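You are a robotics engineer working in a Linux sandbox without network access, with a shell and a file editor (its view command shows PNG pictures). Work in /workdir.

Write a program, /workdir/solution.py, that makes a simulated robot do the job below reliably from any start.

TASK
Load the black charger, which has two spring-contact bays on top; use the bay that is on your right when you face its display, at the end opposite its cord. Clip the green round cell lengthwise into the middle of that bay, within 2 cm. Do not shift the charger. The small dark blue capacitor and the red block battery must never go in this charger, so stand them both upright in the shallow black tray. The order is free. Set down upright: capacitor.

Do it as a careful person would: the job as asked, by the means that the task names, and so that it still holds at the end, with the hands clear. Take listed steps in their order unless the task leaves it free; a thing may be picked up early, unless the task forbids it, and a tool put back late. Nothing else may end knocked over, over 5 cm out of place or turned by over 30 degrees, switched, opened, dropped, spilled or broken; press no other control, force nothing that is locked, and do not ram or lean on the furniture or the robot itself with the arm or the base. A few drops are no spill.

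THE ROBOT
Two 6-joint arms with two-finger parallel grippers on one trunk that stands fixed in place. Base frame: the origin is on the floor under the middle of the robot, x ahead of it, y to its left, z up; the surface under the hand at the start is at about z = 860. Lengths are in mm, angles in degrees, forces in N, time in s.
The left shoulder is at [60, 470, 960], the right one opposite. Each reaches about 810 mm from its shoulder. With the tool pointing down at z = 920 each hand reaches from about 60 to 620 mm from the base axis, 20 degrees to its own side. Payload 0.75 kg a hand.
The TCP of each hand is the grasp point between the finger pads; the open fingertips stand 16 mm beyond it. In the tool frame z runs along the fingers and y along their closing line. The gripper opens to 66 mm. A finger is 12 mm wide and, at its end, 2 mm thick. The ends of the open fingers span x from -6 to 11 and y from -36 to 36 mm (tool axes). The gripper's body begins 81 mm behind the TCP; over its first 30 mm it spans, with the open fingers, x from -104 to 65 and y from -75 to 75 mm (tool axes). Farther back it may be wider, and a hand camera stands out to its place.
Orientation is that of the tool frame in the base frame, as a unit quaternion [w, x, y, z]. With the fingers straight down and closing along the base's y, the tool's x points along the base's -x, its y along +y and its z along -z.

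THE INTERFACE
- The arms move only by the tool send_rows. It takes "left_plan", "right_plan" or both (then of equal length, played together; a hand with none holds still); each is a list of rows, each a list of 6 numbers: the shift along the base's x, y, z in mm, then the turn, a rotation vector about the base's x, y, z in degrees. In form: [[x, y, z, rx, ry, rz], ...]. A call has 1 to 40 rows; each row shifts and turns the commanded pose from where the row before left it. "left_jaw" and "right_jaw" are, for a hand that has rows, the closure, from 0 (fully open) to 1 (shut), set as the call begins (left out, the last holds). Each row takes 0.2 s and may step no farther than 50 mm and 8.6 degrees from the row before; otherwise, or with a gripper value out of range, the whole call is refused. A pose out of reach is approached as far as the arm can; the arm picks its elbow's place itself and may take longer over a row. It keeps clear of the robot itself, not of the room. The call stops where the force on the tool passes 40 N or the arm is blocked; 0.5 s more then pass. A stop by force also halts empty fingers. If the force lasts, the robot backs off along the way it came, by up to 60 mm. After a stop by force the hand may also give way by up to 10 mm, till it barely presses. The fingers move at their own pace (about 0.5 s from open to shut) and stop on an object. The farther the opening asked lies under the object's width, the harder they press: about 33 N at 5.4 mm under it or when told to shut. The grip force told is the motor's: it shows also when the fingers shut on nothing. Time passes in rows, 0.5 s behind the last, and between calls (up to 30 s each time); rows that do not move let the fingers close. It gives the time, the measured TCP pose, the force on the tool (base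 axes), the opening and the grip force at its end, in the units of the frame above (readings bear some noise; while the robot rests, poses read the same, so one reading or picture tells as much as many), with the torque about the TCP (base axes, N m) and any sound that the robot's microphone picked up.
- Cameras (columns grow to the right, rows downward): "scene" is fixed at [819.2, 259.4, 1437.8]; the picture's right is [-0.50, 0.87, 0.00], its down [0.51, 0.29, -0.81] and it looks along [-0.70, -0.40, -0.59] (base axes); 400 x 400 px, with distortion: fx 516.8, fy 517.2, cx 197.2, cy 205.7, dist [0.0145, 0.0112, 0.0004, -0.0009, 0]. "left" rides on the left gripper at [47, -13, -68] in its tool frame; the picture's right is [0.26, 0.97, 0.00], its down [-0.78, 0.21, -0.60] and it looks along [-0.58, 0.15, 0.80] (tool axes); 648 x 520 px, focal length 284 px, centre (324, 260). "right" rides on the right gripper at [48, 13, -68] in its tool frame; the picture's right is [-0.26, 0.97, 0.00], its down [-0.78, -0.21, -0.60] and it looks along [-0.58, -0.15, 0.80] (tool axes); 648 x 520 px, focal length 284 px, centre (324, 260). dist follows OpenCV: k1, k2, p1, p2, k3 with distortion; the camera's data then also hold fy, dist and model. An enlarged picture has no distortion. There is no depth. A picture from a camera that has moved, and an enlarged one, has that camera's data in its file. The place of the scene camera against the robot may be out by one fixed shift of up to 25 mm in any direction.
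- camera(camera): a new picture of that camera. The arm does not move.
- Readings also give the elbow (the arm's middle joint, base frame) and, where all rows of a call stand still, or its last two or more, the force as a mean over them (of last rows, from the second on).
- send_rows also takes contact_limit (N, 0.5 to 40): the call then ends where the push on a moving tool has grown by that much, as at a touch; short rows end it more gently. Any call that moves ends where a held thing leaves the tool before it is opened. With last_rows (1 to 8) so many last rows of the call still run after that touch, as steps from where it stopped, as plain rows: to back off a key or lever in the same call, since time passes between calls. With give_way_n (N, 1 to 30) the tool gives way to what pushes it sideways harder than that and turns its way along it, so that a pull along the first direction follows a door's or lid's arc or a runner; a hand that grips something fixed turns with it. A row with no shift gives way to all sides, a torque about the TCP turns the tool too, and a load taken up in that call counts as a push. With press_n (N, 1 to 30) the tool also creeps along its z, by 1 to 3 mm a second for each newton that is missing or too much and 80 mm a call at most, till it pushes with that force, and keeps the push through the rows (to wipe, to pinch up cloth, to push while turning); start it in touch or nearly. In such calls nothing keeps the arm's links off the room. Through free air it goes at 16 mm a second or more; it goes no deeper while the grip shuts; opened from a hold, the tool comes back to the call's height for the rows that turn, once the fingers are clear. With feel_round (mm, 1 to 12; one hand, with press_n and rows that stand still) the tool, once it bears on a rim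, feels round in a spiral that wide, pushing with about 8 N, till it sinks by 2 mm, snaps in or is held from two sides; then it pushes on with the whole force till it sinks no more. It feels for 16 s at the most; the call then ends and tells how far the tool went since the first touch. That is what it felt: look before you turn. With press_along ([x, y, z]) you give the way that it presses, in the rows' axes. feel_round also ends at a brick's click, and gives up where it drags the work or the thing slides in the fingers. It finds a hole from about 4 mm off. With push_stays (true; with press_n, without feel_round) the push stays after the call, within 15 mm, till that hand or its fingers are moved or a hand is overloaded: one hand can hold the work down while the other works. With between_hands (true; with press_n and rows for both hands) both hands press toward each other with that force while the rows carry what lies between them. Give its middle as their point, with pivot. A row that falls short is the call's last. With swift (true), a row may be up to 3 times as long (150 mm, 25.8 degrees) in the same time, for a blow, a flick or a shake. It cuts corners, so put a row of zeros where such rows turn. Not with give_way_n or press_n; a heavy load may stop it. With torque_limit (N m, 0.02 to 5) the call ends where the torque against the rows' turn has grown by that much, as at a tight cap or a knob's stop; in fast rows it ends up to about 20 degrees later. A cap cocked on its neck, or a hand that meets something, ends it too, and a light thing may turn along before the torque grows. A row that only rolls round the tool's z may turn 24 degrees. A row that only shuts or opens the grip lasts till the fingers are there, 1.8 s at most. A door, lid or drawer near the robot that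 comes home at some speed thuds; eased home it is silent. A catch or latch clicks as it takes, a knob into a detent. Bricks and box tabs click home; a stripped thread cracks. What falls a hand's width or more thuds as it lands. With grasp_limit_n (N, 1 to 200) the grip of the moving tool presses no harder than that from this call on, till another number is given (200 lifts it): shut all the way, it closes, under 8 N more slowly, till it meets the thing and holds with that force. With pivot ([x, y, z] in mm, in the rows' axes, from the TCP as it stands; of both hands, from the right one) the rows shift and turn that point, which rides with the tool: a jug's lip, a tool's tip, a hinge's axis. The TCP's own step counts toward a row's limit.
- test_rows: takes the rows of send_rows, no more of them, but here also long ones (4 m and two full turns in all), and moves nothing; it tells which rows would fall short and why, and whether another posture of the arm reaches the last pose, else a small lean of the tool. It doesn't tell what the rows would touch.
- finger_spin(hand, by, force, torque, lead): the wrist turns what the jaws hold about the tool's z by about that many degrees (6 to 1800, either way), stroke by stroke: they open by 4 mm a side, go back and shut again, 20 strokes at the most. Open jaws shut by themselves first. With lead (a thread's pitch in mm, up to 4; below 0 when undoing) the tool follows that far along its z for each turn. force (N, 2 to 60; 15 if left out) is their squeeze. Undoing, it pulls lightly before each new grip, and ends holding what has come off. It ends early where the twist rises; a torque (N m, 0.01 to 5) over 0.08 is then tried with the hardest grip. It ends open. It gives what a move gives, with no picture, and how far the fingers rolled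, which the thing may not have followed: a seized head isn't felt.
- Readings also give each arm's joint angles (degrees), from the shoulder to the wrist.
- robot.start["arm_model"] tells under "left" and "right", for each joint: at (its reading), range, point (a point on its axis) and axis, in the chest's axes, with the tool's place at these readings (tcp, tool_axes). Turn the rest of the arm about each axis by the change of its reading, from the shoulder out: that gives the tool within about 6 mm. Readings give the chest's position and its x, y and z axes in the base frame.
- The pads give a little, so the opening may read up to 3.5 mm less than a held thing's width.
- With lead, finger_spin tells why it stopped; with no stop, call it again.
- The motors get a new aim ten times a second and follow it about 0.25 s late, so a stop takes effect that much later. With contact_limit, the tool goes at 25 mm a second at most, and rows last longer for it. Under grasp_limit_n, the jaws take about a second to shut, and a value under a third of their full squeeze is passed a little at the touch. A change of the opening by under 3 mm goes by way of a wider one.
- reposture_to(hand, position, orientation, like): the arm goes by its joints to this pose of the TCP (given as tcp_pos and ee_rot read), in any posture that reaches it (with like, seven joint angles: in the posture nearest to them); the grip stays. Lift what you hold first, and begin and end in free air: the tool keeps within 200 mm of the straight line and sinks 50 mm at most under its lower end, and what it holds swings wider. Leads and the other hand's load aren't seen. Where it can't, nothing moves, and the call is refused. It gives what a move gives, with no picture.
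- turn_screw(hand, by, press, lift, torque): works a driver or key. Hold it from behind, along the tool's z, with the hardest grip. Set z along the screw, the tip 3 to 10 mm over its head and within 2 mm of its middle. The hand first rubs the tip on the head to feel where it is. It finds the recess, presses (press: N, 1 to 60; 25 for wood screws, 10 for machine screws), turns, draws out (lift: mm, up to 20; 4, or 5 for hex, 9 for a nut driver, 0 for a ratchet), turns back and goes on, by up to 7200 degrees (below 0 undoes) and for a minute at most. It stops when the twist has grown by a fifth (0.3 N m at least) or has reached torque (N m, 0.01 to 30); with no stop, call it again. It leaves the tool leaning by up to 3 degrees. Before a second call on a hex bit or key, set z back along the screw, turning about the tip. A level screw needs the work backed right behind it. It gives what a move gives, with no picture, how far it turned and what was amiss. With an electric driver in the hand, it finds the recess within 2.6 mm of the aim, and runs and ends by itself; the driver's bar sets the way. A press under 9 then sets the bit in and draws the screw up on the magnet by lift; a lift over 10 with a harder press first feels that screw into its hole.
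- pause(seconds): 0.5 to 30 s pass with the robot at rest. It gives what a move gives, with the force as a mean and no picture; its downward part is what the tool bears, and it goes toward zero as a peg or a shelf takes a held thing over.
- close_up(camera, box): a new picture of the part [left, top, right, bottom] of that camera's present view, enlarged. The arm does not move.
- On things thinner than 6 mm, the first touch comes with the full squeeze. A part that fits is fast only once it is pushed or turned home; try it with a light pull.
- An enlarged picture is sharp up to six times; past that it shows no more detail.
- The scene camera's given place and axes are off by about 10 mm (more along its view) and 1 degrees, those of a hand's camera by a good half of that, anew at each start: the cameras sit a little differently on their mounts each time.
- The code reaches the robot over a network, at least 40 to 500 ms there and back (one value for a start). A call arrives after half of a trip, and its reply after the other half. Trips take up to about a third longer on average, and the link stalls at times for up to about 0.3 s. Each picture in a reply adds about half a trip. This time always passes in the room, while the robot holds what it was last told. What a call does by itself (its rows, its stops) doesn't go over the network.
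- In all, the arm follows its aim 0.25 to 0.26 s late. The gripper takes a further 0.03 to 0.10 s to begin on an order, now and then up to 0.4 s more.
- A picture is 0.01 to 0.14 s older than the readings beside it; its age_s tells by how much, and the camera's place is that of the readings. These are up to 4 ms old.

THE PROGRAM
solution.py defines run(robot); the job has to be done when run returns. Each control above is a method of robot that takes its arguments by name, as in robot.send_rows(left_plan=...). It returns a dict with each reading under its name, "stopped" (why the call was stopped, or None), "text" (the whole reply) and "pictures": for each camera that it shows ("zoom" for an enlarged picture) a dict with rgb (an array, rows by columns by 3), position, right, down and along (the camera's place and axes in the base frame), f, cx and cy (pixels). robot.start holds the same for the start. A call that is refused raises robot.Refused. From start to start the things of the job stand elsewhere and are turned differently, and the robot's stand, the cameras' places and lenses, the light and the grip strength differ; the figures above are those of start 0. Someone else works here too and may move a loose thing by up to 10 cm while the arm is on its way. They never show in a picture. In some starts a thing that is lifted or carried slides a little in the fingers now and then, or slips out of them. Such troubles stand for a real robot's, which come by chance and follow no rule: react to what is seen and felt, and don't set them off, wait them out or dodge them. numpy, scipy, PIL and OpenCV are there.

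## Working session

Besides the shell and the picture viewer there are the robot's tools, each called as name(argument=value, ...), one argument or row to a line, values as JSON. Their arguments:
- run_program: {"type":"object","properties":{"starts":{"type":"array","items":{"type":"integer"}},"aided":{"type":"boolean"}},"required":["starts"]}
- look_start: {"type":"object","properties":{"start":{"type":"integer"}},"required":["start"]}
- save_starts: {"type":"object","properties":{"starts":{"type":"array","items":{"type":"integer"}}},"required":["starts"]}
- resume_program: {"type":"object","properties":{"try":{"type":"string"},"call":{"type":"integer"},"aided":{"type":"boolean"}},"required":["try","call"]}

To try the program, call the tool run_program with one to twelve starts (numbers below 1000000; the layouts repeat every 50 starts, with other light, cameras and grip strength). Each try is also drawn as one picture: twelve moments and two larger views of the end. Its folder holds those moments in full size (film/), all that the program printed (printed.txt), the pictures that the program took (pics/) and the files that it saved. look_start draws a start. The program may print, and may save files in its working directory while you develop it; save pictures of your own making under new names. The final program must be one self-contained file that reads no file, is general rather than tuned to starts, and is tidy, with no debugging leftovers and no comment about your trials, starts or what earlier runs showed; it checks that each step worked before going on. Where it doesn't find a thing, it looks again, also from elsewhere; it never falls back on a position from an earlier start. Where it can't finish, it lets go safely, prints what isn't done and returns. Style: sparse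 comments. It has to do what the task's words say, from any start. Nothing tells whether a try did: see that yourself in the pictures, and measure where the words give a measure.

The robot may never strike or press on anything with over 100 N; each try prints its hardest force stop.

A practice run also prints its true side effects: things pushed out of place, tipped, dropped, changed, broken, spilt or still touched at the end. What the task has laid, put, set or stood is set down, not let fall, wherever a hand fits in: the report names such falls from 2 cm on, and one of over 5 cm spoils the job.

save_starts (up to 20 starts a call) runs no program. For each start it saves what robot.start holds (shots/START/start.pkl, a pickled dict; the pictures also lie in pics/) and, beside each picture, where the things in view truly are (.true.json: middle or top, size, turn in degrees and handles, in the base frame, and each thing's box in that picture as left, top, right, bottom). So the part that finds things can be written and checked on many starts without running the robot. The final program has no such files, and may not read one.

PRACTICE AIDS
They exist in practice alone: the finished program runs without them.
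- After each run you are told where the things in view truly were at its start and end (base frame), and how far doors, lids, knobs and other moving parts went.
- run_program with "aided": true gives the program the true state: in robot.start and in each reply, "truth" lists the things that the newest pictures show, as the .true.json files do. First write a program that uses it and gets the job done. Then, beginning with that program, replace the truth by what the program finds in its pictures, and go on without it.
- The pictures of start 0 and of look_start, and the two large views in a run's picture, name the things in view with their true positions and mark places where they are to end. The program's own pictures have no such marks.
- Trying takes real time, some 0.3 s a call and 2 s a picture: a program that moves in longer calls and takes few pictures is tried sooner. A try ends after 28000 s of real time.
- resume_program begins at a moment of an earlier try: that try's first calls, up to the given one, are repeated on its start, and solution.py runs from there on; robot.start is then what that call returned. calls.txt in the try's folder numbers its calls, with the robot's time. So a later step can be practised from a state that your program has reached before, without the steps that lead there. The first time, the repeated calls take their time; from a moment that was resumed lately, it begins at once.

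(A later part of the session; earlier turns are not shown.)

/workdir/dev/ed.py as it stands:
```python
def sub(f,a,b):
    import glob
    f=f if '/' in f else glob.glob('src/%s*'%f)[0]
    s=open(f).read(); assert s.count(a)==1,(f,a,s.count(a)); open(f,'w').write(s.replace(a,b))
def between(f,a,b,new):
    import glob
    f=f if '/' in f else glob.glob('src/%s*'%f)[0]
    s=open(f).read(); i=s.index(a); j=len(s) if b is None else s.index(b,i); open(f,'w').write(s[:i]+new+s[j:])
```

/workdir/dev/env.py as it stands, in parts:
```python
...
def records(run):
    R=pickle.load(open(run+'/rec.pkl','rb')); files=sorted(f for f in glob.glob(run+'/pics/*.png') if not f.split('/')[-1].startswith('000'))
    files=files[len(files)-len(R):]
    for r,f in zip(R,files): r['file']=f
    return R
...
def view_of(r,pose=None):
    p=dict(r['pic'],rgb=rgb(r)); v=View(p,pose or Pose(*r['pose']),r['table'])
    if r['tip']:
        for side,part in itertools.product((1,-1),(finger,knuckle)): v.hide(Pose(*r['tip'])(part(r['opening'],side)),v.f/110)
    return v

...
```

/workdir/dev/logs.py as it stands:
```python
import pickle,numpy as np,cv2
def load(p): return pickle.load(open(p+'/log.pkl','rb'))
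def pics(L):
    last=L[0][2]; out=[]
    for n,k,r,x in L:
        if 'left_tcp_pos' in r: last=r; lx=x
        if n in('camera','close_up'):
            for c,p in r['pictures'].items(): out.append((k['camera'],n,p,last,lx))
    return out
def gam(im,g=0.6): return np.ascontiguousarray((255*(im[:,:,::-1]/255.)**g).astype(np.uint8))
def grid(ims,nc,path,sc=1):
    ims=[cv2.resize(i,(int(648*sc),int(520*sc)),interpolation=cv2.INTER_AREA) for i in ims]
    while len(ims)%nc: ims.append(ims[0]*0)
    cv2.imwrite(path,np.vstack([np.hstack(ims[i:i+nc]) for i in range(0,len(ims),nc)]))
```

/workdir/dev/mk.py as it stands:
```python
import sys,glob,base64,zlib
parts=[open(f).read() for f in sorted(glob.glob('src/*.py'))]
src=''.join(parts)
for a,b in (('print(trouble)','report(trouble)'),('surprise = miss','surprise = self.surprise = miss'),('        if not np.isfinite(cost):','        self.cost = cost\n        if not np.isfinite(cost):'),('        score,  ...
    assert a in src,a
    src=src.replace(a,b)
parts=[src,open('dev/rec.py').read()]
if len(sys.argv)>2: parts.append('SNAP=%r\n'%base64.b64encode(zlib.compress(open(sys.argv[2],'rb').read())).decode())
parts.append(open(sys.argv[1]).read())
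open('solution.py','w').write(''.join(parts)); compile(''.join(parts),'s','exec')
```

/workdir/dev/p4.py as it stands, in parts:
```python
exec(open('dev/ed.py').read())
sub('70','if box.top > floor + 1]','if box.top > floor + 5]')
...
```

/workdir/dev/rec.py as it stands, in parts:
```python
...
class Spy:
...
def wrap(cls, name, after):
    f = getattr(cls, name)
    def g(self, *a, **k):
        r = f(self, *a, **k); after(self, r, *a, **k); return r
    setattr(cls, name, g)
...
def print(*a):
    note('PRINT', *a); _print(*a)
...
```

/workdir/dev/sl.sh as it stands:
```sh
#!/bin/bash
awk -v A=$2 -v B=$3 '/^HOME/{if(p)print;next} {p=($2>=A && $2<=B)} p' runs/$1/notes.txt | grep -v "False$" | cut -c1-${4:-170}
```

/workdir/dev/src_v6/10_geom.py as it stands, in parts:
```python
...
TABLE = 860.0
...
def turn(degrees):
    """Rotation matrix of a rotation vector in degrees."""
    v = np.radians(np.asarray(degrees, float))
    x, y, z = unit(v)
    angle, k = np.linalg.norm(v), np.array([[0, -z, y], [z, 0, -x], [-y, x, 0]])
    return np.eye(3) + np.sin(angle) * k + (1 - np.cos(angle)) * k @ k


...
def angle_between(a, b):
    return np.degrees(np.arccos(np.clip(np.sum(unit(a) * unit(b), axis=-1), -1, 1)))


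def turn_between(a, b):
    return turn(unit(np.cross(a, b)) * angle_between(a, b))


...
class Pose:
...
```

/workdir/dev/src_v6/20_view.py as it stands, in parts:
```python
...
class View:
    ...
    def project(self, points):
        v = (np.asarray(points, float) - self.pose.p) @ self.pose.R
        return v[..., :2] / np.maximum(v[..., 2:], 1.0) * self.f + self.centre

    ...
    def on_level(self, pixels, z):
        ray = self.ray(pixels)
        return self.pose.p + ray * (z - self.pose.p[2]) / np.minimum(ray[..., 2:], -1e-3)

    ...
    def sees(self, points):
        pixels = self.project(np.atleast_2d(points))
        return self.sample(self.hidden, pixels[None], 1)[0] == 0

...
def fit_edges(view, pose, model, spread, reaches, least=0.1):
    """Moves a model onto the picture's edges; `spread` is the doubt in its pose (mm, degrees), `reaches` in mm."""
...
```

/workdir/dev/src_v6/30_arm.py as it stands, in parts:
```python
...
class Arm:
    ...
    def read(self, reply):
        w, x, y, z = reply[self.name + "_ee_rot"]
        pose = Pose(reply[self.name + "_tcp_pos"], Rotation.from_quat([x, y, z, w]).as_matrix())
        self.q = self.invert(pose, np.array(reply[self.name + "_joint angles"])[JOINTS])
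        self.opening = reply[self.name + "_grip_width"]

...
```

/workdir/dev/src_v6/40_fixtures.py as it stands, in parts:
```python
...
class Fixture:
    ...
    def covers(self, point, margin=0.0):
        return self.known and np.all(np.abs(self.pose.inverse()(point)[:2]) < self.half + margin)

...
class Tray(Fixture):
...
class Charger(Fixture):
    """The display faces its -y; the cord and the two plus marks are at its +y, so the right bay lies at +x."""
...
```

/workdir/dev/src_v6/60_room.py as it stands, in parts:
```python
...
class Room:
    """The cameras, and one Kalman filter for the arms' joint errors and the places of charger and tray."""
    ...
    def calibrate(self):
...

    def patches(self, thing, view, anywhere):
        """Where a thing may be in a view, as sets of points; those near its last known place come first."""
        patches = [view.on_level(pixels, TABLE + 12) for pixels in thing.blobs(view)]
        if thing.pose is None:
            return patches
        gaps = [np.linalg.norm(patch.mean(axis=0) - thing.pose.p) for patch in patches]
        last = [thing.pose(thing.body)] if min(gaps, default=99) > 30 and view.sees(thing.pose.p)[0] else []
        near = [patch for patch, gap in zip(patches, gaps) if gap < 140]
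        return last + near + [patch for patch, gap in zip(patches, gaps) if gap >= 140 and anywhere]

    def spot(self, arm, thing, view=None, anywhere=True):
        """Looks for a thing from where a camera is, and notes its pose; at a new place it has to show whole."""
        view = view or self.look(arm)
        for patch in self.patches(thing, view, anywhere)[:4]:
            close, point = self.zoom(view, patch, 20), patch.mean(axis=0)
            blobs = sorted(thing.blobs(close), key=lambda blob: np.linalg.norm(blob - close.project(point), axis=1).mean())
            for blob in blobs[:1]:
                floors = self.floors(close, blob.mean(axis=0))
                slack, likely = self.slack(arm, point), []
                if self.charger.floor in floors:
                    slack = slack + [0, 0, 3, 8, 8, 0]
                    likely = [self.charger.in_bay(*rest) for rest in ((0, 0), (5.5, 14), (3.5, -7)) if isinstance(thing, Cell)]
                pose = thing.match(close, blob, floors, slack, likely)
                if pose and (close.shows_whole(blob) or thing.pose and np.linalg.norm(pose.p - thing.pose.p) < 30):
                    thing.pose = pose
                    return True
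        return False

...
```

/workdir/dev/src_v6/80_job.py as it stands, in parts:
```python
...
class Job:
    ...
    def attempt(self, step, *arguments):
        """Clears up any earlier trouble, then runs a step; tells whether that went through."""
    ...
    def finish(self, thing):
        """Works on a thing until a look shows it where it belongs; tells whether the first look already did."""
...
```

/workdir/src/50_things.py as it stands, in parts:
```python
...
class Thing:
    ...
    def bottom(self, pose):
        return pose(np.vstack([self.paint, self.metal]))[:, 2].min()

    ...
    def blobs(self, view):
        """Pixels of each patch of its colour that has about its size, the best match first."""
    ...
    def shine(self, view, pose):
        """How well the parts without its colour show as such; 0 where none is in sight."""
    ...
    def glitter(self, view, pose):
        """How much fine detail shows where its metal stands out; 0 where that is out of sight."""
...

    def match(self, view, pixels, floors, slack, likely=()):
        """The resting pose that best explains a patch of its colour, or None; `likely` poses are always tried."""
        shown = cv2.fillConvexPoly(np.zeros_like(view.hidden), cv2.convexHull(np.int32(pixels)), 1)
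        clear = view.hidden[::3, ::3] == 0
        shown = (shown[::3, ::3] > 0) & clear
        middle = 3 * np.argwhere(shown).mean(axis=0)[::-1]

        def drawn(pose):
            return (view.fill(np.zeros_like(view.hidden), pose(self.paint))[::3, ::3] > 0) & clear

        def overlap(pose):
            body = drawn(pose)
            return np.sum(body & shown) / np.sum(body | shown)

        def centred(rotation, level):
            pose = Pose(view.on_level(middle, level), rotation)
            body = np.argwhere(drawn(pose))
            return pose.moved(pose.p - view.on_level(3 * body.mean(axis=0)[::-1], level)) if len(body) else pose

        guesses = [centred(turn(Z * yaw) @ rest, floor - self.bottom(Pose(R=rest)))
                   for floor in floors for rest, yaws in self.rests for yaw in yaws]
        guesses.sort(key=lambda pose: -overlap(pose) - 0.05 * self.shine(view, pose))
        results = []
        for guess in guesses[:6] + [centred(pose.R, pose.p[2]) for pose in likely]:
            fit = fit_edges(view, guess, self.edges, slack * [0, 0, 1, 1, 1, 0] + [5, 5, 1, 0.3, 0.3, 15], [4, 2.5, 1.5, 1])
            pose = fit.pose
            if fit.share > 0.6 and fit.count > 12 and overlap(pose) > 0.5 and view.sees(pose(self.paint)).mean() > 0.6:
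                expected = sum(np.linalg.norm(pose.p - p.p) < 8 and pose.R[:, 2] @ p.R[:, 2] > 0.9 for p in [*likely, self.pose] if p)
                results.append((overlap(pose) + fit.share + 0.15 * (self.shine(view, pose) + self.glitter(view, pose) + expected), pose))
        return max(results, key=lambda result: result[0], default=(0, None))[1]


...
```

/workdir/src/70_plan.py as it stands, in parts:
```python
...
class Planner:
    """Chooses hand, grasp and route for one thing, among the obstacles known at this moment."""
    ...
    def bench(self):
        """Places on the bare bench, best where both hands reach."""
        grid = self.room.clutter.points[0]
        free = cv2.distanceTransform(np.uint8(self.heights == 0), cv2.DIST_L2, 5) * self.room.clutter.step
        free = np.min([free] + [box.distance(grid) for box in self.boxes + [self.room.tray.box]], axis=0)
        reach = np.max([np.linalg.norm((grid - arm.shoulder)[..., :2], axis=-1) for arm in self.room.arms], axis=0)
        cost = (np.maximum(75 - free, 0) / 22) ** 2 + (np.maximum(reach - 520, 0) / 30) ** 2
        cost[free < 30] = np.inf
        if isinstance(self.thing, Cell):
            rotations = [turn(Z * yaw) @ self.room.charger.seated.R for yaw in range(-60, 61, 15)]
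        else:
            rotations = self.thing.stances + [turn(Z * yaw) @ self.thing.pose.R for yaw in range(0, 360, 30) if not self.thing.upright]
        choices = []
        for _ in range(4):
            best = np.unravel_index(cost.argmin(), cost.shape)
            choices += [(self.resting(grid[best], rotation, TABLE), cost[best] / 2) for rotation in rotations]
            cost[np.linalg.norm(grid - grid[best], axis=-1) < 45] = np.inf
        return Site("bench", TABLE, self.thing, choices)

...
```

```bash
cd /workdir && for f in runs/032_start*/notes.txt; do echo "== $f"; grep "^DROP\|^FELL\|^PLAN\|TROUBLE" $f | cut -c1-210; done
```

```text
== runs/032_start200/notes.txt
PLAN 64 battery left open 37.5 [367.5 202.9 881.5] y26 p0 r0 bench cost 4.3
PLAN 86 battery right open 37.5 [289.   -1.1 881.7] y0 p0 r0 tray cost 0.0
DROP 104 battery [ 341.1 -140.5  926.1] y0 p0 r0 [-49.8  56.9  40.1]
PRINT TROUBLE 106 dropped on purpose
FELL battery [-46.  22.   2.] {'centre': [334.0, -178.0, 873.0], 'yaw': -2.0, 'tilt': 90, 'foot_top_z': [864.0, 881.0]}
PLAN 116 battery right open 33 [ 343.8 -172.5  873.7] y88 p20 r0 bench cost 34.1
PLAN 143 battery right open 46 [288.9   0.7 863.2] y118 p0 r-1 bench cost 18.4
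PLAN 165 battery right open 46 [290.9  -1.  866.6] y121 p-45 r-1 tray cost 7.5
DROP 182 battery [ 403.5 -167.6  930.8] y143 p33 r-6 [10.8 31.3 46.1]
PRINT TROUBLE 184 dropped on purpose
FELL battery [ 59. 100.  -2.] {'centre': [439.0, -99.0, 869.0], 'yaw': -81.0, 'tilt': 90, 'foot_top_z': [860.0, 877.0]}
PLAN 191 battery right open 46 [450.2 -97.  868.9] y10 p-44 r0 tray cost 9.8
PLAN 226 capacitor right open 35 [286.8 101.2 869.6] y67 p-14 r0 tray cost 3.6
DROP 242 capacitor [ 395.9 -138.4  910.2] y45 p-14 r0 [ 6.7 55.7 29. ]
PRINT TROUBLE 244 dropped on purpose
FELL capacitor [16. 33.  1.] {'centre': [396.0, -166.0, 872.0], 'yaw': 16.0, 'tilt': 90, 'foot_top_z': [862.0, 882.0]}
PLAN 254 capacitor right open 24 [ 405.5 -161.1  869.4] y97 p-44 r10 tray cost 14.3
== runs/032_start201/notes.txt
PLAN 58 battery left open 46 [393.5 229.7 883.4] y0 p0 r0 bench cost 4.6
PLAN 82 battery right open 46 [319.8  -1.1 882.7] y0 p-1 r0 tray cost 0.1
DROP 97 battery [ 403.7 -181.9  920.8] y0 p0 r0 [-28.5  21.4  38.3]
PRINT TROUBLE 99 dropped on purpose
FELL battery [-56.  18.  12.] {'centre': [373.0, -182.0, 883.0], 'yaw': -90.0, 'tilt': 61, 'foot_top_z': [864.0, 903.0]}
PRINT TROUBLE 203 the battery wasn't found
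PLAN 206 capacitor left open 35 [425.2 128.4 869. ] y-27 p0 r0 bench cost 4.7
PLAN 232 capacitor right open 35 [319.3  -0.3 869. ] y0 p0 r0 tray cost 0.1
DROP 249 capacitor [ 391.6 -184.   910.3] y0 p0 r0 [-39.5  18.8  29.8]
PRINT TROUBLE 251 dropped on purpose
FELL capacitor [ 51. -27.   1.] {'centre': [480.0, -227.0, 872.0], 'yaw': -157.0, 'tilt': 90, 'foot_top_z': [863.0, 881.0]}
PLAN 261 capacitor right open 24 [ 479.6 -232.5  869.8] y113 p39 r0 tray cost 11.2
PLAN 311 battery right open 33 [ 392.5 -186.6  861.1] y86 p0 r1 bench cost 29.8
PRINT TROUBLE 412 the battery wasn't found
PRINT TROUBLE 486 the battery wasn't found
== runs/032_start202/notes.txt
PLAN 57 battery left open 46 [305.8 260.6 882.1] y-49 p0 r0 bench cost 7.1
PLAN 80 battery right open 37.5 [263.5  24.1 882. ] y0 p0 r-1 tray cost 0.3
DROP 94 battery [ 358.6 -177.7  923.6] y0 p0 r0 [-28.   21.3  39.9]
PRINT TROUBLE 96 dropped on purpose
FELL battery [-30.  21.  17.] {'centre': [350.0, -179.0, 888.0], 'yaw': 180.0, 'tilt': 0, 'foot_top_z': [864.0, 912.0]}
PLAN 115 capacitor left open 35 [354.6 129.8 869.3] y-2 p0 r0 bench cost 5.0
PLAN 137 capacitor right open 35 [283.9   3.8 868.9] y4 p0 r0 tray cost 1.0
DROP 153 capacitor [ 398.  -150.3  909.8] y9 p0 r0 [10.7 48.7 27.8]
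PRINT TROUBLE 155 dropped on purpose
FELL capacitor [41. -8.  1.] {'centre': [421.0, -208.0, 872.0], 'yaw': -160.0, 'tilt': 90, 'foot_top_z': [861.0, 883.0]}
PLAN 165 capacitor right open 24 [ 428.6 -208.3  869.3] y119 p-43 r-9 tray cost 16.4
PLAN 172 capacitor right open 24 [ 432.3 -209.   869. ] y109 p0 r-9 bench cost 19.5
PLAN 200 capacitor right open 35 [280.7   2.4 863.6] y100 p-44 r10 tray cost 10.8
DROP 217 capacitor [ 395.2 -147.1  921.4] y150 p19 r-16 [ 6.3 54.4 38.2]
PRINT TROUBLE 219 dropped on purpose
FELL capacitor [-17. -10.   1.] {'centre': [363.0, -210.0, 872.0], 'yaw': 137.0, 'tilt': 90, 'foot_top_z': [864.0, 880.0]}
PLAN 230 capacitor right open 24 [ 370.3 -211.   869.6] y-137 p19 r-9 bench cost 25.5
PLAN 255 capacitor right open 35 [330.1   2.1 864.2] y-13 p-45 r0 tray cost 8.7
== runs/032_start204/notes.txt
PLAN 56 battery left open 37.5 [387.1 263.1 882.5] y73 p-14 r0 bench cost 9.6
PLAN 78 battery right open 46 [393.5   1.1 880.8] y29 p-14 r0 tray cost 1.3
DROP 92 battery [ 394.3 -162.9  923. ] y30 p-14 r0 [-33.1  38.5  41.1]
PRINT TROUBLE 94 dropped on purpose
FELL battery [-50.  16.   2.] {'centre': [379.0, -184.0, 873.0], 'yaw': -9.0, 'tilt': 90, 'foot_top_z': [864.0, 881.0]}
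PLAN 105 battery right open 33 [ 379.7 -166.5  873.9] y-97 p-19 r0 bench cost 44.3
PLAN 111 battery right open 33 [ 379.2 -176.   877.3] y-97 p-19 r0 bench cost 35.5
PRINT TROUBLE 114 no hand has a safe way to move the battery
PRINT TROUBLE 119 no hand has a safe way to move the battery
PLAN 140 capacitor left open 35 [429.5 175.1 867.9] y2 p-15 r0 bench cost 9.3
PLAN 168 capacitor right open 35 [392.8   0.3 867.6] y22 p-14 r0 tray cost 1.3
DROP 187 capacitor [ 452.  -179.5  909.3] y20 p-13 r0 [24.5 20.5 30.5]
PRINT TROUBLE 189 dropped on purpose
FELL capacitor [ 61. -12.   1.] {'centre': [490.0, -212.0, 872.0], 'yaw': 143.0, 'tilt': 90, 'foot_top_z': [863.0, 881.0]}
PLAN 199 capacitor right open 22 [ 481.6 -220.6  871.9] y61 p-18 r-19 bench cost 40.0
PLAN 228 capacitor right open 35 [391.2  -2.8 864. ] y-4 p-45 r0 tray cost 9.6
DROP 247 capacitor [ 432.7 -119.   933.1] y-75 p8 r39 [ 8.1 79.1 50.2]
PRINT TROUBLE 249 dropped on purpose
FELL capacitor [17. 91. -3.] {'centre': [447.0, -109.0, 868.0], 'yaw': -30.0, 'tilt': 90, 'foot_top_z': [859.0, 877.0]}
PLAN 255 capacitor right open 35 [ 446.8 -110.3  863.9] y60 p0 r0 bench cost 23.8
PLAN 278 capacitor right open 35 [390.1  -1.  865.1] y1 p-45 r0 tray cost 8.6
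PLAN 310 battery right open 33 [ 380.5 -165.   876.7] y81 p-20 r1 bench cost 38.1
PLAN 315 battery right open 33 [ 379.9 -165.9  873. ] y82 p0 r0 bench cost 39.0
PLAN 346 battery right open 46 [302.  -43.8 867.7] y171 p-40 r0 tray cost 9.6
DROP 359 battery [ 363.5 -145.4  925.7] y133 p15 r24 [-65.1  57.7  43.9]
PRINT TROUBLE 361 dropped on purpose
FELL battery [-99.  94.  -2.] {'centre': [331.0, -107.0, 869.0], 'yaw': -4.0, 'tilt': 90, 'foot_top_z': [860.0, 877.0]}
PLAN 368 battery right open 46 [ 329.4 -108.8  868.6] y87 p-40 r0 tray cost 9.8
== runs/032_start206/notes.txt
PLAN 59 battery left open 37.5 [270.1 219.7 882.6] y19 p0 r0 bench cost 5.1
PLAN 81 battery right open 46 [323.   -3.1 881.1] y0 p0 r0 tray cost 0.2
DROP 97 battery [ 352.6 -191.7  925.8] y0 p0 r0 [-39.5  55.8  40.1]
PRINT TROUBLE 99 dropped on purpose
FELL battery [-42.  15.   6.] {'centre': [338.0, -235.0, 877.0], 'yaw': 178.0, 'tilt': 90, 'foot_top_z': [864.0, 890.0]}
PLAN 109 battery right open 26.5 [ 350.5 -232.   875.4] y97 p-44 r1 tray cost 9.4
PLAN 148 capacitor left open 35 [421.  116.  869.1] y-25 p0 r0 bench cost 6.0
PLAN 172 capacitor right open 35 [323.8  -0.4 868.5] y-3 p0 r0 tray cost 0.8
DROP 190 capacitor [ 402.4 -192.9  907. ] y0 p0 r0 [12.6 52.8 30.1]
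PRINT TROUBLE 192 dropped on purpose
FELL capacitor [ 8. 31.  8.] {'centre': [388.0, -219.0, 879.0], 'yaw': 51.0, 'tilt': 0, 'foot_top_z': [864.0, 895.0]}
== runs/032_start208/notes.txt
PLAN 58 battery left open 46 [279.  212.6 882.5] y-119 p0 r0 bench cost 6.0
PLAN 82 battery right open 37.5 [239.8 -20.8 882.2] y0 p0 r-1 tray cost 0.0
DROP 99 battery [ 306.6 -174.6  924.5] y0 p0 r0 [-81.1  26.6  40.3]
PRINT TROUBLE 101 dropped on purpose
FELL battery [-263.   24.  -25.] {'centre': [117.0, -176.0, 846.0], 'yaw': 4.0, 'tilt': 90, 'foot_top_z': [833.0, 859.0]}
PLAN 170 battery right open 26.5 [ 137.1 -184.3  856.8] y-5 p39 r1 tray cost 18.1
PLAN 221 battery right open 26.5 [ 126.2 -178.   848.2] y-6 p-46 r-1 tray cost 20.0
PLAN 269 battery right open 26.5 [ 130.5 -178.3  848.1] y-8 p43 r-1 tray cost 14.1
PLAN 272 battery right open 26.5 [ 133.5 -175.9  853.6] y-6 p39 r-1 tray cost 14.4
DROP 285 battery [ 282.4 -192.6  958.1] y-4 p-24 r1 [-96.2   8.4  65.7]
PRINT TROUBLE 287 dropped on purpose
FELL battery [-101.    7.   11.] {'centre': [281.0, -193.0, 882.0], 'yaw': -1.0, 'tilt': 121, 'foot_top_z': [858.0, 905.0]}
PLAN 296 battery right open 37.5 [ 293.  -195.1  867.6] y173 p0 r0 bench cost 15.9
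PLAN 345 battery right open 37.5 [ 292.8 -193.2  866.6] y174 p0 r0 bench cost 15.3
PLAN 377 battery right open 37.5 [260.3 -10.7 867.2] y113 p0 r0 bench cost 18.1
PLAN 401 battery right open 37.5 [260.6  -7.8 870.6] y145 p-44 r0 tray cost 7.5
PLAN 436 capacitor right open 35 [226.8 134.2 869.9] y96 p-30 r0 tray cost 4.8
DROP 457 capacitor [ 392.7 -133.7  909.1] y6 p-21 r-4 [ 5.8 67.9 29.8]
PRINT TROUBLE 459 dropped on purpose
FELL capacitor [-40.  88.  -3.] {'centre': [343.0, -112.0, 868.0], 'yaw': 71.0, 'tilt': 90, 'foot_top_z': [858.0, 878.0]}
PLAN 471 capacitor right open 35 [ 351.4 -114.5  865.7] y-18 p-44 r0 tray cost 9.8
DROP 487 capacitor [ 375.8 -138.1  918.2] y59 p-21 r-36 [-8.2 64.8 36.4]
PRINT TROUBLE 489 dropped on purpose
FELL capacitor [-61. 219.  -3.] {'centre': [322.0, 19.0, 868.0], 'yaw': 106.0, 'tilt': 90, 'foot_top_z': [857.0, 879.0]}
PLAN 503 capacitor left open 35 [326.   15.3 861.4] y16 p0 r0 bench cost 15.3
PLAN 526 capacitor right open 35 [261.6  -8.7 863.5] y135 p-44 r0 tray cost 9.8
== runs/032_start216/notes.txt
PLAN 59 battery left open 46 [295.8 297.1 886.7] y-172 p-38 r0 tray cost 6.0
PLAN 64 battery left open 37.5 [298.4 301.3 882.4] y95 p-40 r0 tray cost 6.1
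DROP 80 battery [ 347.2 -107.5  920.2] y-43 p-31 r-6 [-39.2  40.4  35.6]
PRINT TROUBLE 82 dropped on purpose
FELL battery [-40.   7.   6.] {'centre': [340.0, -143.0, 877.0], 'yaw': -72.0, 'tilt': 90, 'foot_top_z': [864.0, 890.0]}
PLAN 92 battery right open 37.5 [ 348.9 -140.5  876.8] y105 p-45 r1 tray cost 7.4
PLAN 131 capacitor left open 35 [268.  220.3 869.4] y3 p0 r0 bench cost 6.9
PLAN 154 capacitor right open 35 [344.2  -1.1 868.7] y3 p0 r0 tray cost 1.6
DROP 170 capacitor [340.7 -91.9 908. ] y1 p0 r0 [-43.6  55.7  29.7]
PRINT TROUBLE 172 dropped on purpose
FELL capacitor [-39.   8.   1.] {'centre': [341.0, -142.0, 872.0], 'yaw': 3.0, 'tilt': 90, 'foot_top_z': [861.0, 883.0]}
PLAN 183 capacitor right open 24 [ 345.1 -138.4  870.1] y93 p-44 r0 tray cost 11.8
== runs/032_start217/notes.txt
PLAN 58 battery left open 46 [405.9 224.2 885.4] y54 p-1 r0 bench cost 6.2
PLAN 83 battery right open 37.5 [263.7  28.7 883.5] y0 p0 r1 tray cost 0.1
DROP 102 battery [ 359.1 -156.   921.9] y0 p0 r0 [-27.1  41.2  37.1]
PRINT TROUBLE 104 dropped on purpose
FELL battery [-35.  41.  17.] {'centre': [345.0, -159.0, 888.0], 'yaw': 1.0, 'tilt': 0, 'foot_top_z': [864.0, 912.0]}
PLAN 124 capacitor left open 35 [392.4 142.1 869.4] y-43 p0 r0 bench cost 5.1
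PLAN 147 capacitor right open 35 [255.   -7.3 868.8] y2 p0 r0 tray cost 0.0
DROP 162 capacitor [ 404.8 -138.7  917. ] y0 p0 r0 [18.8 58.5 38.3]
PRINT TROUBLE 164 dropped on purpose
FELL capacitor [ 6. 94. -3.] {'centre': [386.0, -106.0, 868.0], 'yaw': -111.0, 'tilt': 90, 'foot_top_z': [860.0, 876.0]}
PLAN 170 capacitor right open 35 [ 395.1 -105.8  860.9] y159 p0 r9 bench cost 17.3
PLAN 196 capacitor right open 35 [257.9   5.5 863.6] y140 p-44 r-9 tray cost 8.4
DROP 212 capacitor [ 414.  -154.5  910.1] y161 p33 r-9 [26.1 42.9 27.5]
PRINT TROUBLE 214 dropped on purpose
FELL capacitor [ 37. -26.   1.] {'centre': [417.0, -226.0, 872.0], 'yaw': -37.0, 'tilt': 90, 'foot_top_z': [862.0, 882.0]}
PLAN 225 capacitor right open 35 [ 425.4 -220.3  869.1] y52 p0 r0 bench cost 21.0
PLAN 255 capacitor right open 35 [254.7 -13.7 864. ] y112 p-44 r0 tray cost 7.6
```

```bash
cd /workdir && cat dev/b7.py dev/show.py; dev/sl.sh 032_start201 97 135 170 | head -20; grep -n "spot.*battery" runs/032_start201/notes.txt | awk '{print $2,$3,$5}' | tr '\n' ';' | cut -c1-1500; echo; dev/sl.sh 032_start208 285 380 170 | grep -v "^settle\|^learn" | head -50
```

```text
exec(open('dev/env.py').read())
run=sorted(glob.glob('runs/%s*'%sys.argv[1]))[0]; R={r['n']:r for r in records(run)}
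T={'c':Capacitor,'b':Battery,'e':Cell}[sys.argv[2]]()
ims=[]
_fe=fit_edges
def fit_edges(view,guess,*a,**k):
    f=_fe(view,guess,*a,**k); print('   guess',guess.p,guess.R[:,2],'fit',f.pose.p,f.pose.R[:,2],'%.2f'%f.share,f.count,'shine %.2f'%T.shine(view,f.pose)); return f
room=Room.__new__(Room); room.charger,room.tray=Charger(),Tray(); room.charger.known=room.tray.known=True
for n in map(int,sys.argv[3:]):
    v=view_of(R[n]); im=gam(rgb(R[n]),0.7); m=v.mask(T.colour); im[m]=im[m]//2+np.uint8([0,100,0])
    room.charger.place,room.tray.place=R[n]['state'][24:27],R[n]['state'][27:30]
    for b in T.blobs(v)[:1]:
        floors=room.floors(v,b.mean(axis=0)); askew=np.array([0,0,3,8,8,0])*(room.charger.floor in floors)
        p=T.match(v,b,floors,np.array([1,1,1,.3,.3,.3])+askew,[room.charger.in_bay(*r) for r in ((0,0),(5.5,14),(3.5,-7))]*(room.charger.floor in floors)); print(n,None if p is None else (p.p,p.R[:,2]))
        if p is not None: hull(im,v,p(T.paint))
    label(im,str(n)); ims.append(im)
grid(ims,3,'pics/show.png',0.7)
exec(open('dev/env.py').read())
run=sorted(glob.glob('runs/%s*'%sys.argv[1]))[0]; R={r['n']:r for r in records(run)}
ims=[]
for n in map(int,sys.argv[2:]):
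    im=gam(rgb(R[n]),0.7); im=cv2.resize(im,(648,520)); label(im,str(n)+R[n]['cam'][0]); ims.append(im)
grid(ims,3 if len(ims)>4 else 2,'pics/show.png',0.75 if len(ims)>4 else 1)
DROP 97 battery [ 403.7 -181.9  920.8] y0 p0 r0 [-28.5  21.4  38.3]
    ~ 98 block battery 373 -182 883 yaw -90.0 tilt 61
    ~ 98 TRAY 429 -200 871 yaw 0.0 tilt 0
grip 99 0.0 23.4 [ 402.  -197.   922.2] y0 p0 r0
grip 101 8.0 0.0 [ 401.9 -197.3  922.6] y0 p0 r0
51 left False;53 scene True;56 left True;58 left True;61 left True;65 left True;82 left True;86 right True;90 right True;105 right False;108 scene False;112 right False;116 left False;121 right False;124 left False;128 right False;131 left False;133 left False;137 right False;140 right False;143 left False;145 left False;148 right False;150 right False;153 right False;158 left False;163 right False;168 left False;171 right False;176 left False;179 left False;184 right False;187 right False;192 left False;195 left False;200 right False;203 right False;210 left False;224 left False;237 right False;264 right False;290 right False;296 right False;307 right True;311 right True;315 right False;318 right False;320 scene False;324 right False;328 right False;331 right False;335 right False;339 right False;342 left False;345 left False;348 right False;351 right False;354 left False;356 left False;358 left False;360 left False;365 right False;367 right False;370 right False;374 right False;378 right False;383 left False;387 left False;391 right False;395 right False;400 left False;404 left False;408 left False;412 left False;415 left False;417 scene False;419 left False;421 left False;423 left False;425 left False;429 right False;432 right False;435 left False;437 left False;441 right False;443 right False;446 right False;448 right False;452 left False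;455 left False;458 left False;461 left False;465 right False;467 right False;471 left False;474 left False;478 right False;480 right Fa

DROP 285 battery [ 282.4 -192.6  958.1] y-4 p-24 r1 [-96.2   8.4  65.7]
    ~ 286 block battery 281 -193 882 yaw -1.0 tilt 121
    ~ 286 TRAY 382 -200 871 yaw 0.0 tilt 0
grip 287 0.0 20.3 [ 297.8 -194.6  954.8] y-3 p-31 r0
spot 293 scene battery True [ 271.7 -181.9  881.1] z [-1. -0. -0.] err [-9.3 11.1 -0.9]
spot 296 right battery True [ 293.  -195.1  873.6] z [ 1.  -0.1  0. ] err [12.  -2.1 -8.4]
PLAN 296 battery right open 37.5 [ 293.  -195.1  867.6] y173 p0 r0 bench cost 15.9
spot 345 right battery True [ 292.8 -193.2  872.6] z [ 1.  -0.1  0. ] err [11.8 -0.2 -9.4]
PLAN 345 battery right open 37.5 [ 292.8 -193.2  866.6] y174 p0 r0 bench cost 15.3
spot 348 right battery True [ 290.1 -192.   879.4] z [1. 0. 0.] err [ 9.1  1.  -2.6]
spot 351 right battery True [ 289.1 -192.2  874.6] z [1. 0. 0.] err [ 8.1  0.8 -7.4]
grip 355 16.5 28.1 [ 289.8 -192.4  867.8] y-179 p0 r0
    ~ 356 TRAY 383 -200 871 yaw 0.0 tilt 0
hold 361 share 0.57 0.46 0.34 0.18 [-0.6 -0.  -6.8] z [57.3  0.  -0.1] err [ 8.  -0.  -7.2] w 16.5
route 361 [ 289.7 -193.   904.3] y-179 p0 r0 > [260.3  -8.6 904.2] y114 p0 r0 [ 0.  0. -0.]
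hold 367 share 0.62 0.44 0.50 -0.13 [-2.9 -1.  -7.4] z [ 54.1   0.1 -18.8] err [ 6.9  1.  -6.4] w 16.5
spot 368 right capacitor True [226.6 134.3 872. ] z [ 0. -0.  1.] err [ 5.6  0.3 -3. ]
spot 369 right cell True [343.7  52.2 865.6] z [-0.  1. -0.] err [ 6.7  1.2 -1.4]
    ~ 373 block battery 252 -10 873 yaw 113.0 tilt 90
grip 373 26.6 0.0 [258.6  -9.6 861.8] y115 p-18 r0
spot 377 right battery True [260.3 -10.6 873.2] z [-0.4  0.9 -0. ] err [ 8.3 -0.6  0.2]
PLAN 377 battery right open 37.5 [260.3 -10.7 867.2] y113 p0 r0 bench cost 18.1
spot 380 right battery True [260.1 -10.6 873.4] z [-0.4  0.9 -0. ] err [ 8.1 -0.6  0.4]
```

```bash
cd /workdir && python3 dev/show.py 032_start201 104 111 120 127 307 314
```

```text
(no output)
```

View /workdir/pics/show.png

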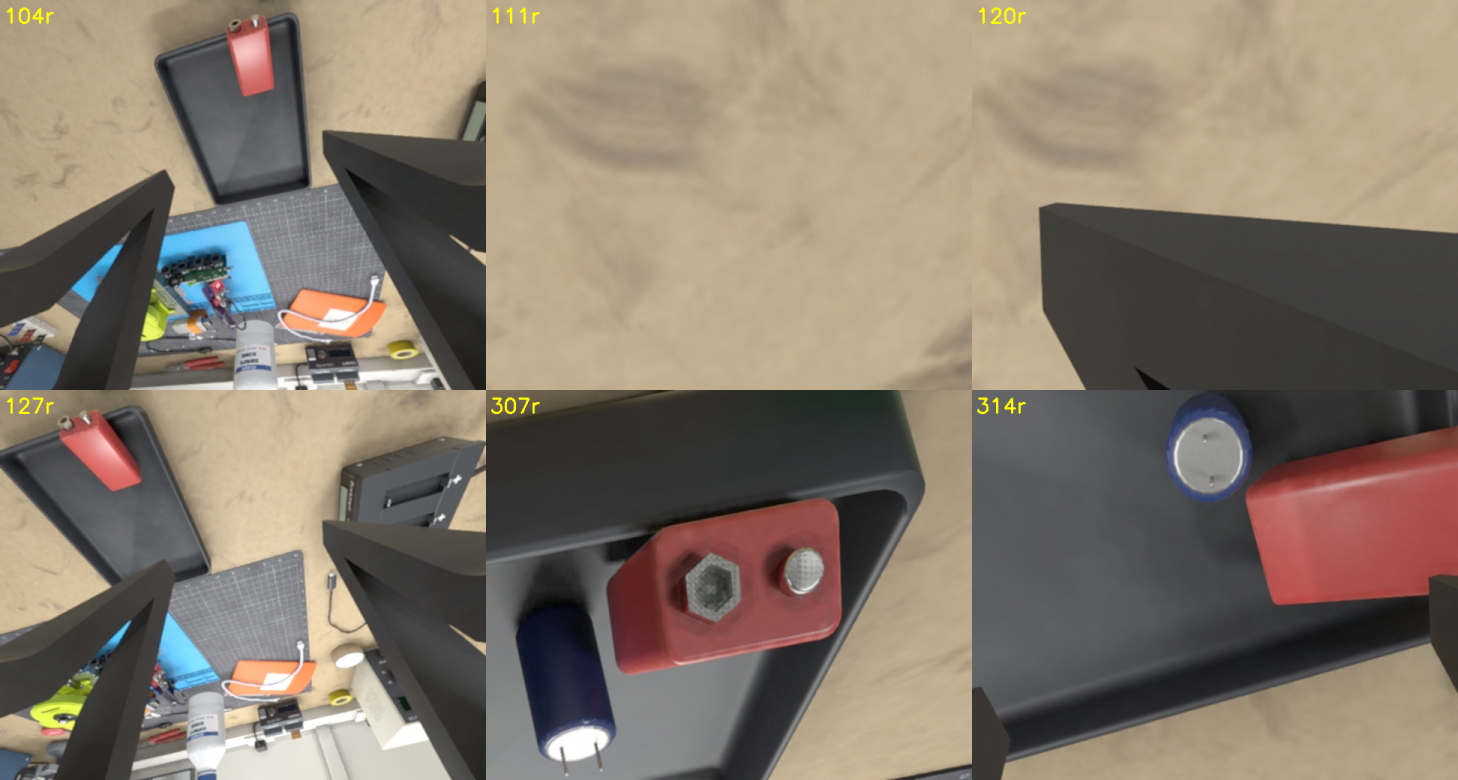

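```bash
cd /workdir && cat > /tmp/p.py <<'EOF'
exec(open('dev/ed.py').read())
sub('50','''    def match(self, view, pixels, floors, slack, likely=()):
        """The resting pose that best explains a patch of its colour, or None; `likely` poses are always tried."""
''','''    def match(self, view, pixels, floors, slack, likely=(), may_lean=False):
        """The resting pose that best explains a patch of its colour, or None; `likely` poses are always tried."""
''')
between('50','        guesses = [centred(turn(Z * yaw) @ rest','        return max(results','''        def likeliest(rests):
            poses = [centred(turn(Z * yaw) @ rest, floor - self.bottom(Pose(R=rest)))
                     for floor in floors for rest, yaws in rests for yaw in yaws]
            return sorted(poses, key=lambda pose: -overlap(pose) - 0.05 * self.shine(view, pose))[:6]

        level = likeliest(self.rests) + [centred(pose.R, pose.p[2]) for pose in likely]
        leaning = likeliest([(turn(Y * tilt) @ rest, yaws) for rest, yaws in self.rests if abs(rest[2, 2]) < 0.5
                             for tilt in (-50, -28, 28, 50) if may_lean])
        results = []
        for guess in level + leaning:
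            leans = guess in leaning
            spread = slack * [0, 0, 1, 1, 1, 0] + ([5, 5, 2, 10, 10, 15] if leans else [5, 5, 1, 0.3, 0.3, 15])
            fit = fit_edges(view, guess, self.edges, spread, [4, 2.5, 1.5, 1])
            pose = fit.pose
            if fit.share > 0.6 + 0.15 * leans and fit.count > 12 and overlap(pose) > 0.5 and view.sees(pose(self.paint)).mean() > 0.6:
                expected = sum(np.linalg.norm(pose.p - p.p) < 8 and pose.R[:, 2] @ p.R[:, 2] > 0.9 for p in [*likely, self.pose] if p)
                signs = self.shine(view, pose) + self.glitter(view, pose) + expected - leans
                results.append((overlap(pose) + fit.share + 0.15 * signs, pose))
''')
sub('60','''                pose = thing.match(close, blob, floors, slack, likely)
''','''                pose = thing.match(close, blob, floors, slack, likely, self.by_wall(close.on_level(blob.mean(axis=0), TABLE + 22)))
''')
sub('60','''    def patches(self''','''    def by_wall(self, point):
        """Whether something at this point may lean on the tray's wall or the charger's side."""
        return any(fixture.covers(point, 28) and not fixture.covers(point, -margin) for fixture, margin in ((self.tray, 26), (self.charger, 0)))

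    def patches(self''')
EOF
python3 /tmp/p.py && cat > dev/b11.py <<'EOF'
# matcher with and without leaning poses on recorded zooms
exec(open('dev/env.py').read())
N={'b':(Battery,'block battery'),'c':(Capacitor,'capacitor'),'e':(Cell,'rechargeable cell')}
room=Room.__new__(Room); room.charger,room.tray=Charger(),Tray(); room.charger.known=room.tray.known=True
for run in sys.argv[2:]:
    notes=open(run+'/notes.txt').read().splitlines()
    for k in sys.argv[1]:
        T=N[k][0](); ns=[int(l.split()[1]) for l in notes if l.startswith('spot') and l.split()[3]==T.name and l.split()[2]!='scene']
        R={r['n']:r for r in records(run)}
        for n in sorted({m for n in ns for m in (n,n-1,n-2)}):
            r=R.get(n)
            if not r or not r['zoom'] or r['cam']=='scene' or N[k][1] not in r['truth']: continue
            tru=r['truth'][N[k][1]]; v=view_of(r); room.charger.place,room.tray.place=r['state'][24:27],r['state'][27:30]
            if np.linalg.norm(v.project(np.array(tru['centre']))-v.size/2)>200: continue
            for b in sorted(T.blobs(v),key=lambda b:np.linalg.norm(b.mean(axis=0)-v.size/2))[:1]:
                if not room.by_wall(v.on_level(b.mean(axis=0),TABLE+22)): continue
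                floors=room.floors(v,b.mean(axis=0)); slack=np.array([1,1,1,.3,.3,.3])+np.array([0,0,3,8,8,0])*(room.charger.floor in floors)
                out=[]
                for lean in (False,True):
                    p=T.match(v,b,floors,slack,[],lean)
                    out.append('None' if p is None else 'tilt %3d dz %4.1f'%(angle_between(p.R[:,2],Z),p.p[2]-tru['centre'][2]))
                print(run[5:],n,k,'true',tru.get('tilt'),'|',out[0],'|',out[1],'DIFF' if out[0]!=out[1] else '',flush=True)
EOF
(timeout 560 python3 dev/b11.py bc runs/032_start20[0-2] runs/032_start216 > /tmp/a1.txt 2>&1 & timeout 560 python3 dev/b11.py bc runs/032_start20[4-8] runs/032_start217 > /tmp/a2.txt 2>&1; wait); cat /tmp/a1.txt /tmp/a2.txt | wc -l;  cat /tmp/a1.txt /tmp/a2.txt | grep "DIFF\|None\|Error"
```

```text
114
032_start200 273 b true 0 | None | None 
032_start201 105 b true 61 | None | tilt  53 dz  5.0 DIFF
032_start201 112 b true 61 | None | None 
032_start201 121 b true 61 | None | tilt  60 dz  4.5 DIFF
032_start201 128 b true 61 | None | tilt  54 dz  4.6 DIFF
032_start201 137 b true 61 | None | tilt  60 dz  2.5 DIFF
032_start201 158 b true 61 | None | tilt  60 dz  2.1 DIFF
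032_start201 163 b true 61 | None | tilt  59 dz  5.9 DIFF
032_start201 168 b true 61 | None | tilt  60 dz -0.9 DIFF
032_start201 176 b true 61 | None | None 
032_start201 179 b true 61 | None | None 
032_start201 184 b true 61 | None | tilt  59 dz  5.4 DIFF
032_start201 192 b true 61 | None | None 
032_start201 195 b true 61 | None | None 
032_start201 200 b true 61 | None | tilt  61 dz  1.8 DIFF
032_start201 203 b true 61 | tilt  90 dz -5.2 | tilt  54 dz -0.6 DIFF
032_start201 237 b true 61 | None | None 
032_start201 290 b true 61 | None | tilt  51 dz  8.0 DIFF
032_start201 296 b true 61 | tilt  89 dz -4.9 | tilt  60 dz  0.5 DIFF
032_start201 307 b true 60 | tilt  90 dz -22.7 | tilt  60 dz  0.9 DIFF
032_start201 309 b true 60 | None | tilt  61 dz  0.3 DIFF
032_start201 311 b true 60 | None | tilt  60 dz  0.4 DIFF
032_start201 315 b true 60 | None | None 
032_start201 318 b true 60 | None | None 
032_start201 324 b true 60 | None | tilt  55 dz  4.6 DIFF
032_start201 328 b true 60 | None | tilt  61 dz  8.2 DIFF
032_start201 334 b true 60 | None | tilt  58 dz  5.6 DIFF
032_start201 335 b true 60 | None | tilt  58 dz  5.5 DIFF
032_start201 338 b true 60 | None | None 
032_start201 339 b true 60 | None | None 
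032_start201 364 b true 60 | None | tilt  50 dz  6.0 DIFF
032_start201 365 b true 60 | None | tilt  51 dz  5.0 DIFF
032_start201 373 b true 60 | None | tilt  57 dz  5.8 DIFF
032_start201 374 b true 60 | None | tilt  57 dz  5.1 DIFF
032_start201 377 b true 60 | None | tilt  57 dz  4.4 DIFF
032_start201 378 b true 60 | None | tilt  57 dz  4.2 DIFF
032_start201 386 b true 60 | None | tilt  60 dz  1.5 DIFF
032_start201 387 b true 60 | None | tilt  60 dz  1.6 DIFF
032_start201 391 b true 60 | None | None 
032_start201 394 b true 60 | None | tilt  60 dz -2.2 DIFF
032_start201 395 b true 60 | None | tilt  60 dz -2.1 DIFF
032_start201 400 b true 60 | None | None 
032_start201 403 b true 60 | None | None 
032_start201 404 b true 60 | None | None 
032_start201 407 b true 60 | None | None 
032_start201 408 b true 60 | None | None 
032_start201 411 b true 60 | None | None 
032_start201 412 b true 60 | None | None 
032_start201 415 b true 60 | None | None 
032_start201 429 b true 60 | None | tilt  58 dz  5.8 DIFF
032_start201 432 b true 60 | None | tilt  56 dz  8.9 DIFF
032_start201 441 b true 60 | None | None 
032_start201 452 b true 60 | None | tilt  60 dz  0.6 DIFF
032_start201 458 b true 60 | None | None 
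032_start201 461 b true 60 | None | None 
032_start201 465 b true 60 | None | tilt  57 dz  5.1 DIFF
032_start201 471 b true 60 | None | None 
032_start201 474 b true 60 | None | None 
032_start201 478 b true 60 | None | tilt  57 dz  3.3 DIFF
032_start201 483 b true 60 | None | tilt  60 dz -2.0 DIFF
032_start201 486 b true 60 | None | None 
032_start202 176 b true 0 | None | None 
032_start202 279 b true 0 | None | None 
032_start204 101 b true 90 | tilt  90 dz  0.6 | tilt  91 dz  3.7 DIFF
032_start204 103 b true 90 | tilt  90 dz  0.2 | tilt  80 dz  6.8 DIFF
032_start204 105 b true 90 | tilt  90 dz  0.4 | tilt  91 dz  3.5 DIFF
032_start204 308 b true 90 | None | tilt  80 dz  5.5 DIFF
032_start208 290 b true 121 | None | tilt 131 dz  4.6 DIFF
032_start208 296 b true 121 | tilt  90 dz -8.3 | tilt 122 dz  1.5 DIFF
032_start208 299 b true 121 | None | tilt 121 dz  2.8 DIFF
032_start208 301 b true 121 | None | tilt 121 dz  3.1 DIFF
032_start208 306 b true 121 | tilt  90 dz -7.7 | tilt 123 dz  0.1 DIFF
032_start208 309 b true 121 | None | tilt 122 dz  2.3 DIFF
032_start208 312 b true 121 | None | tilt 121 dz  0.3 DIFF
032_start208 339 b true 121 | None | tilt 122 dz  1.3 DIFF
032_start208 342 b true 121 | None | tilt 122 dz  2.1 DIFF
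032_start208 348 b true 121 | tilt  89 dz -2.0 | tilt 121 dz  2.3 DIFF
032_start208 351 b true 121 | tilt  89 dz -7.3 | tilt 120 dz  1.1 DIFF
```

```bash
cd /workdir && cat > /tmp/p.py <<'EOF'
exec(open('dev/ed.py').read())
between('50','        def likeliest(rests):','        results = []','''        def likeliest(rests, levels):
            poses = [centred(turn(Z * yaw) @ rest, level - self.bottom(Pose(R=rest)))
                     for level in levels for rest, yaws in rests for yaw in yaws]
            return sorted(poses, key=lambda pose: -overlap(pose) - 0.05 * self.shine(view, pose))[:6]

        slopes = [(turn(Y * tilt) @ rest, yaws) for rest, yaws in self.rests if abs(rest[2, 2]) < 0.5 for tilt in (-50, -28, 28, 50)]
        leaning = likeliest(slopes, floors[:1]) if may_lean else []
''')
sub('50','for guess in level + leaning:','for guess in likeliest(self.rests, floors) + [centred(pose.R, pose.p[2]) for pose in likely] + leaning:')
sub('70','''            rotations = self.thing.stances + [turn(Z * yaw) @ self.thing.pose.R for yaw in range(0, 360, 30) if not self.thing.upright]
''','''            axis = self.thing.pose.R[:, 2]
            levelled = turn_between(axis, axis * ([1, 1, 0] if abs(axis[2]) < 0.9 else Z)) @ self.thing.pose.R
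            rotations = self.thing.stances + [turn(Z * yaw) @ levelled for yaw in range(0, 360, 30) if not self.thing.upright]
''')
EOF
python3 /tmp/p.py; (timeout 570 python3 dev/b11.py bce runs/030_* runs/029_start3[3-5] > /tmp/a1.txt 2>&1 & timeout 570 python3 dev/b11.py bce runs/031_* runs/029_start3[6-9] > /tmp/a2.txt 2>&1; wait); cat /tmp/a1.txt /tmp/a2.txt | wc -l;  cat /tmp/a1.txt /tmp/a2.txt | grep "DIFF\|Error"; tail -n1 /tmp/a1.txt /tmp/a2.txt
```

```text
28
==> /tmp/a1.txt <==
029_start35 175 b true 0 | None | None 

==> /tmp/a2.txt <==
031_start5022 60 e true 0 | tilt  90 dz -1.9 | tilt  90 dz -1.9 
```

```bash
cd /workdir && cat dev/e13.py > dev/e14.py && cat >> dev/e14.py <<'EOF'

_best = Planner.best
FORCED = set()
def best(s, arm, site, hold, opening):
    t = s.thing
    if site.kind == 'here' and not t.upright and t.name not in FORCED and len(t.approaches) < 5 and TRUTH['cell charger']['centre'][0] < 450:
        ends = [g.pose for g in t.last_resorts if g.width > 27]
        if hold not in ends: return None, np.inf
    return _best(s, arm, site, hold, opening)
Planner.best = best
wrap(Job, 'take', lambda s, r, t: (not t.upright) and FORCED.add(t.name))
_advance = Job.advance
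def advance(s, t):
    try: _advance(s, t)
    except Trouble as e:
        if 'safe way' in str(e) or 'closed to' in str(e): FORCED.add(t.name)
        raise
Job.advance = advance
def work(self):
    room = self.room; room.calibrate()
    for thing in room.things[::-1]: self.attempt(room.search, thing)
    for _ in range(2):
        if all([self.finish(thing) for thing in room.things[:2]]): break
    if TRUTH['cell charger']['centre'][0] < 450: self.attempt(self.check, room.things[2]); self.attempt(self.advance, room.things[2])
Job.work = work
EOF
python3 dev/mk.py dev/e14.py
```

```text
(no output)
```

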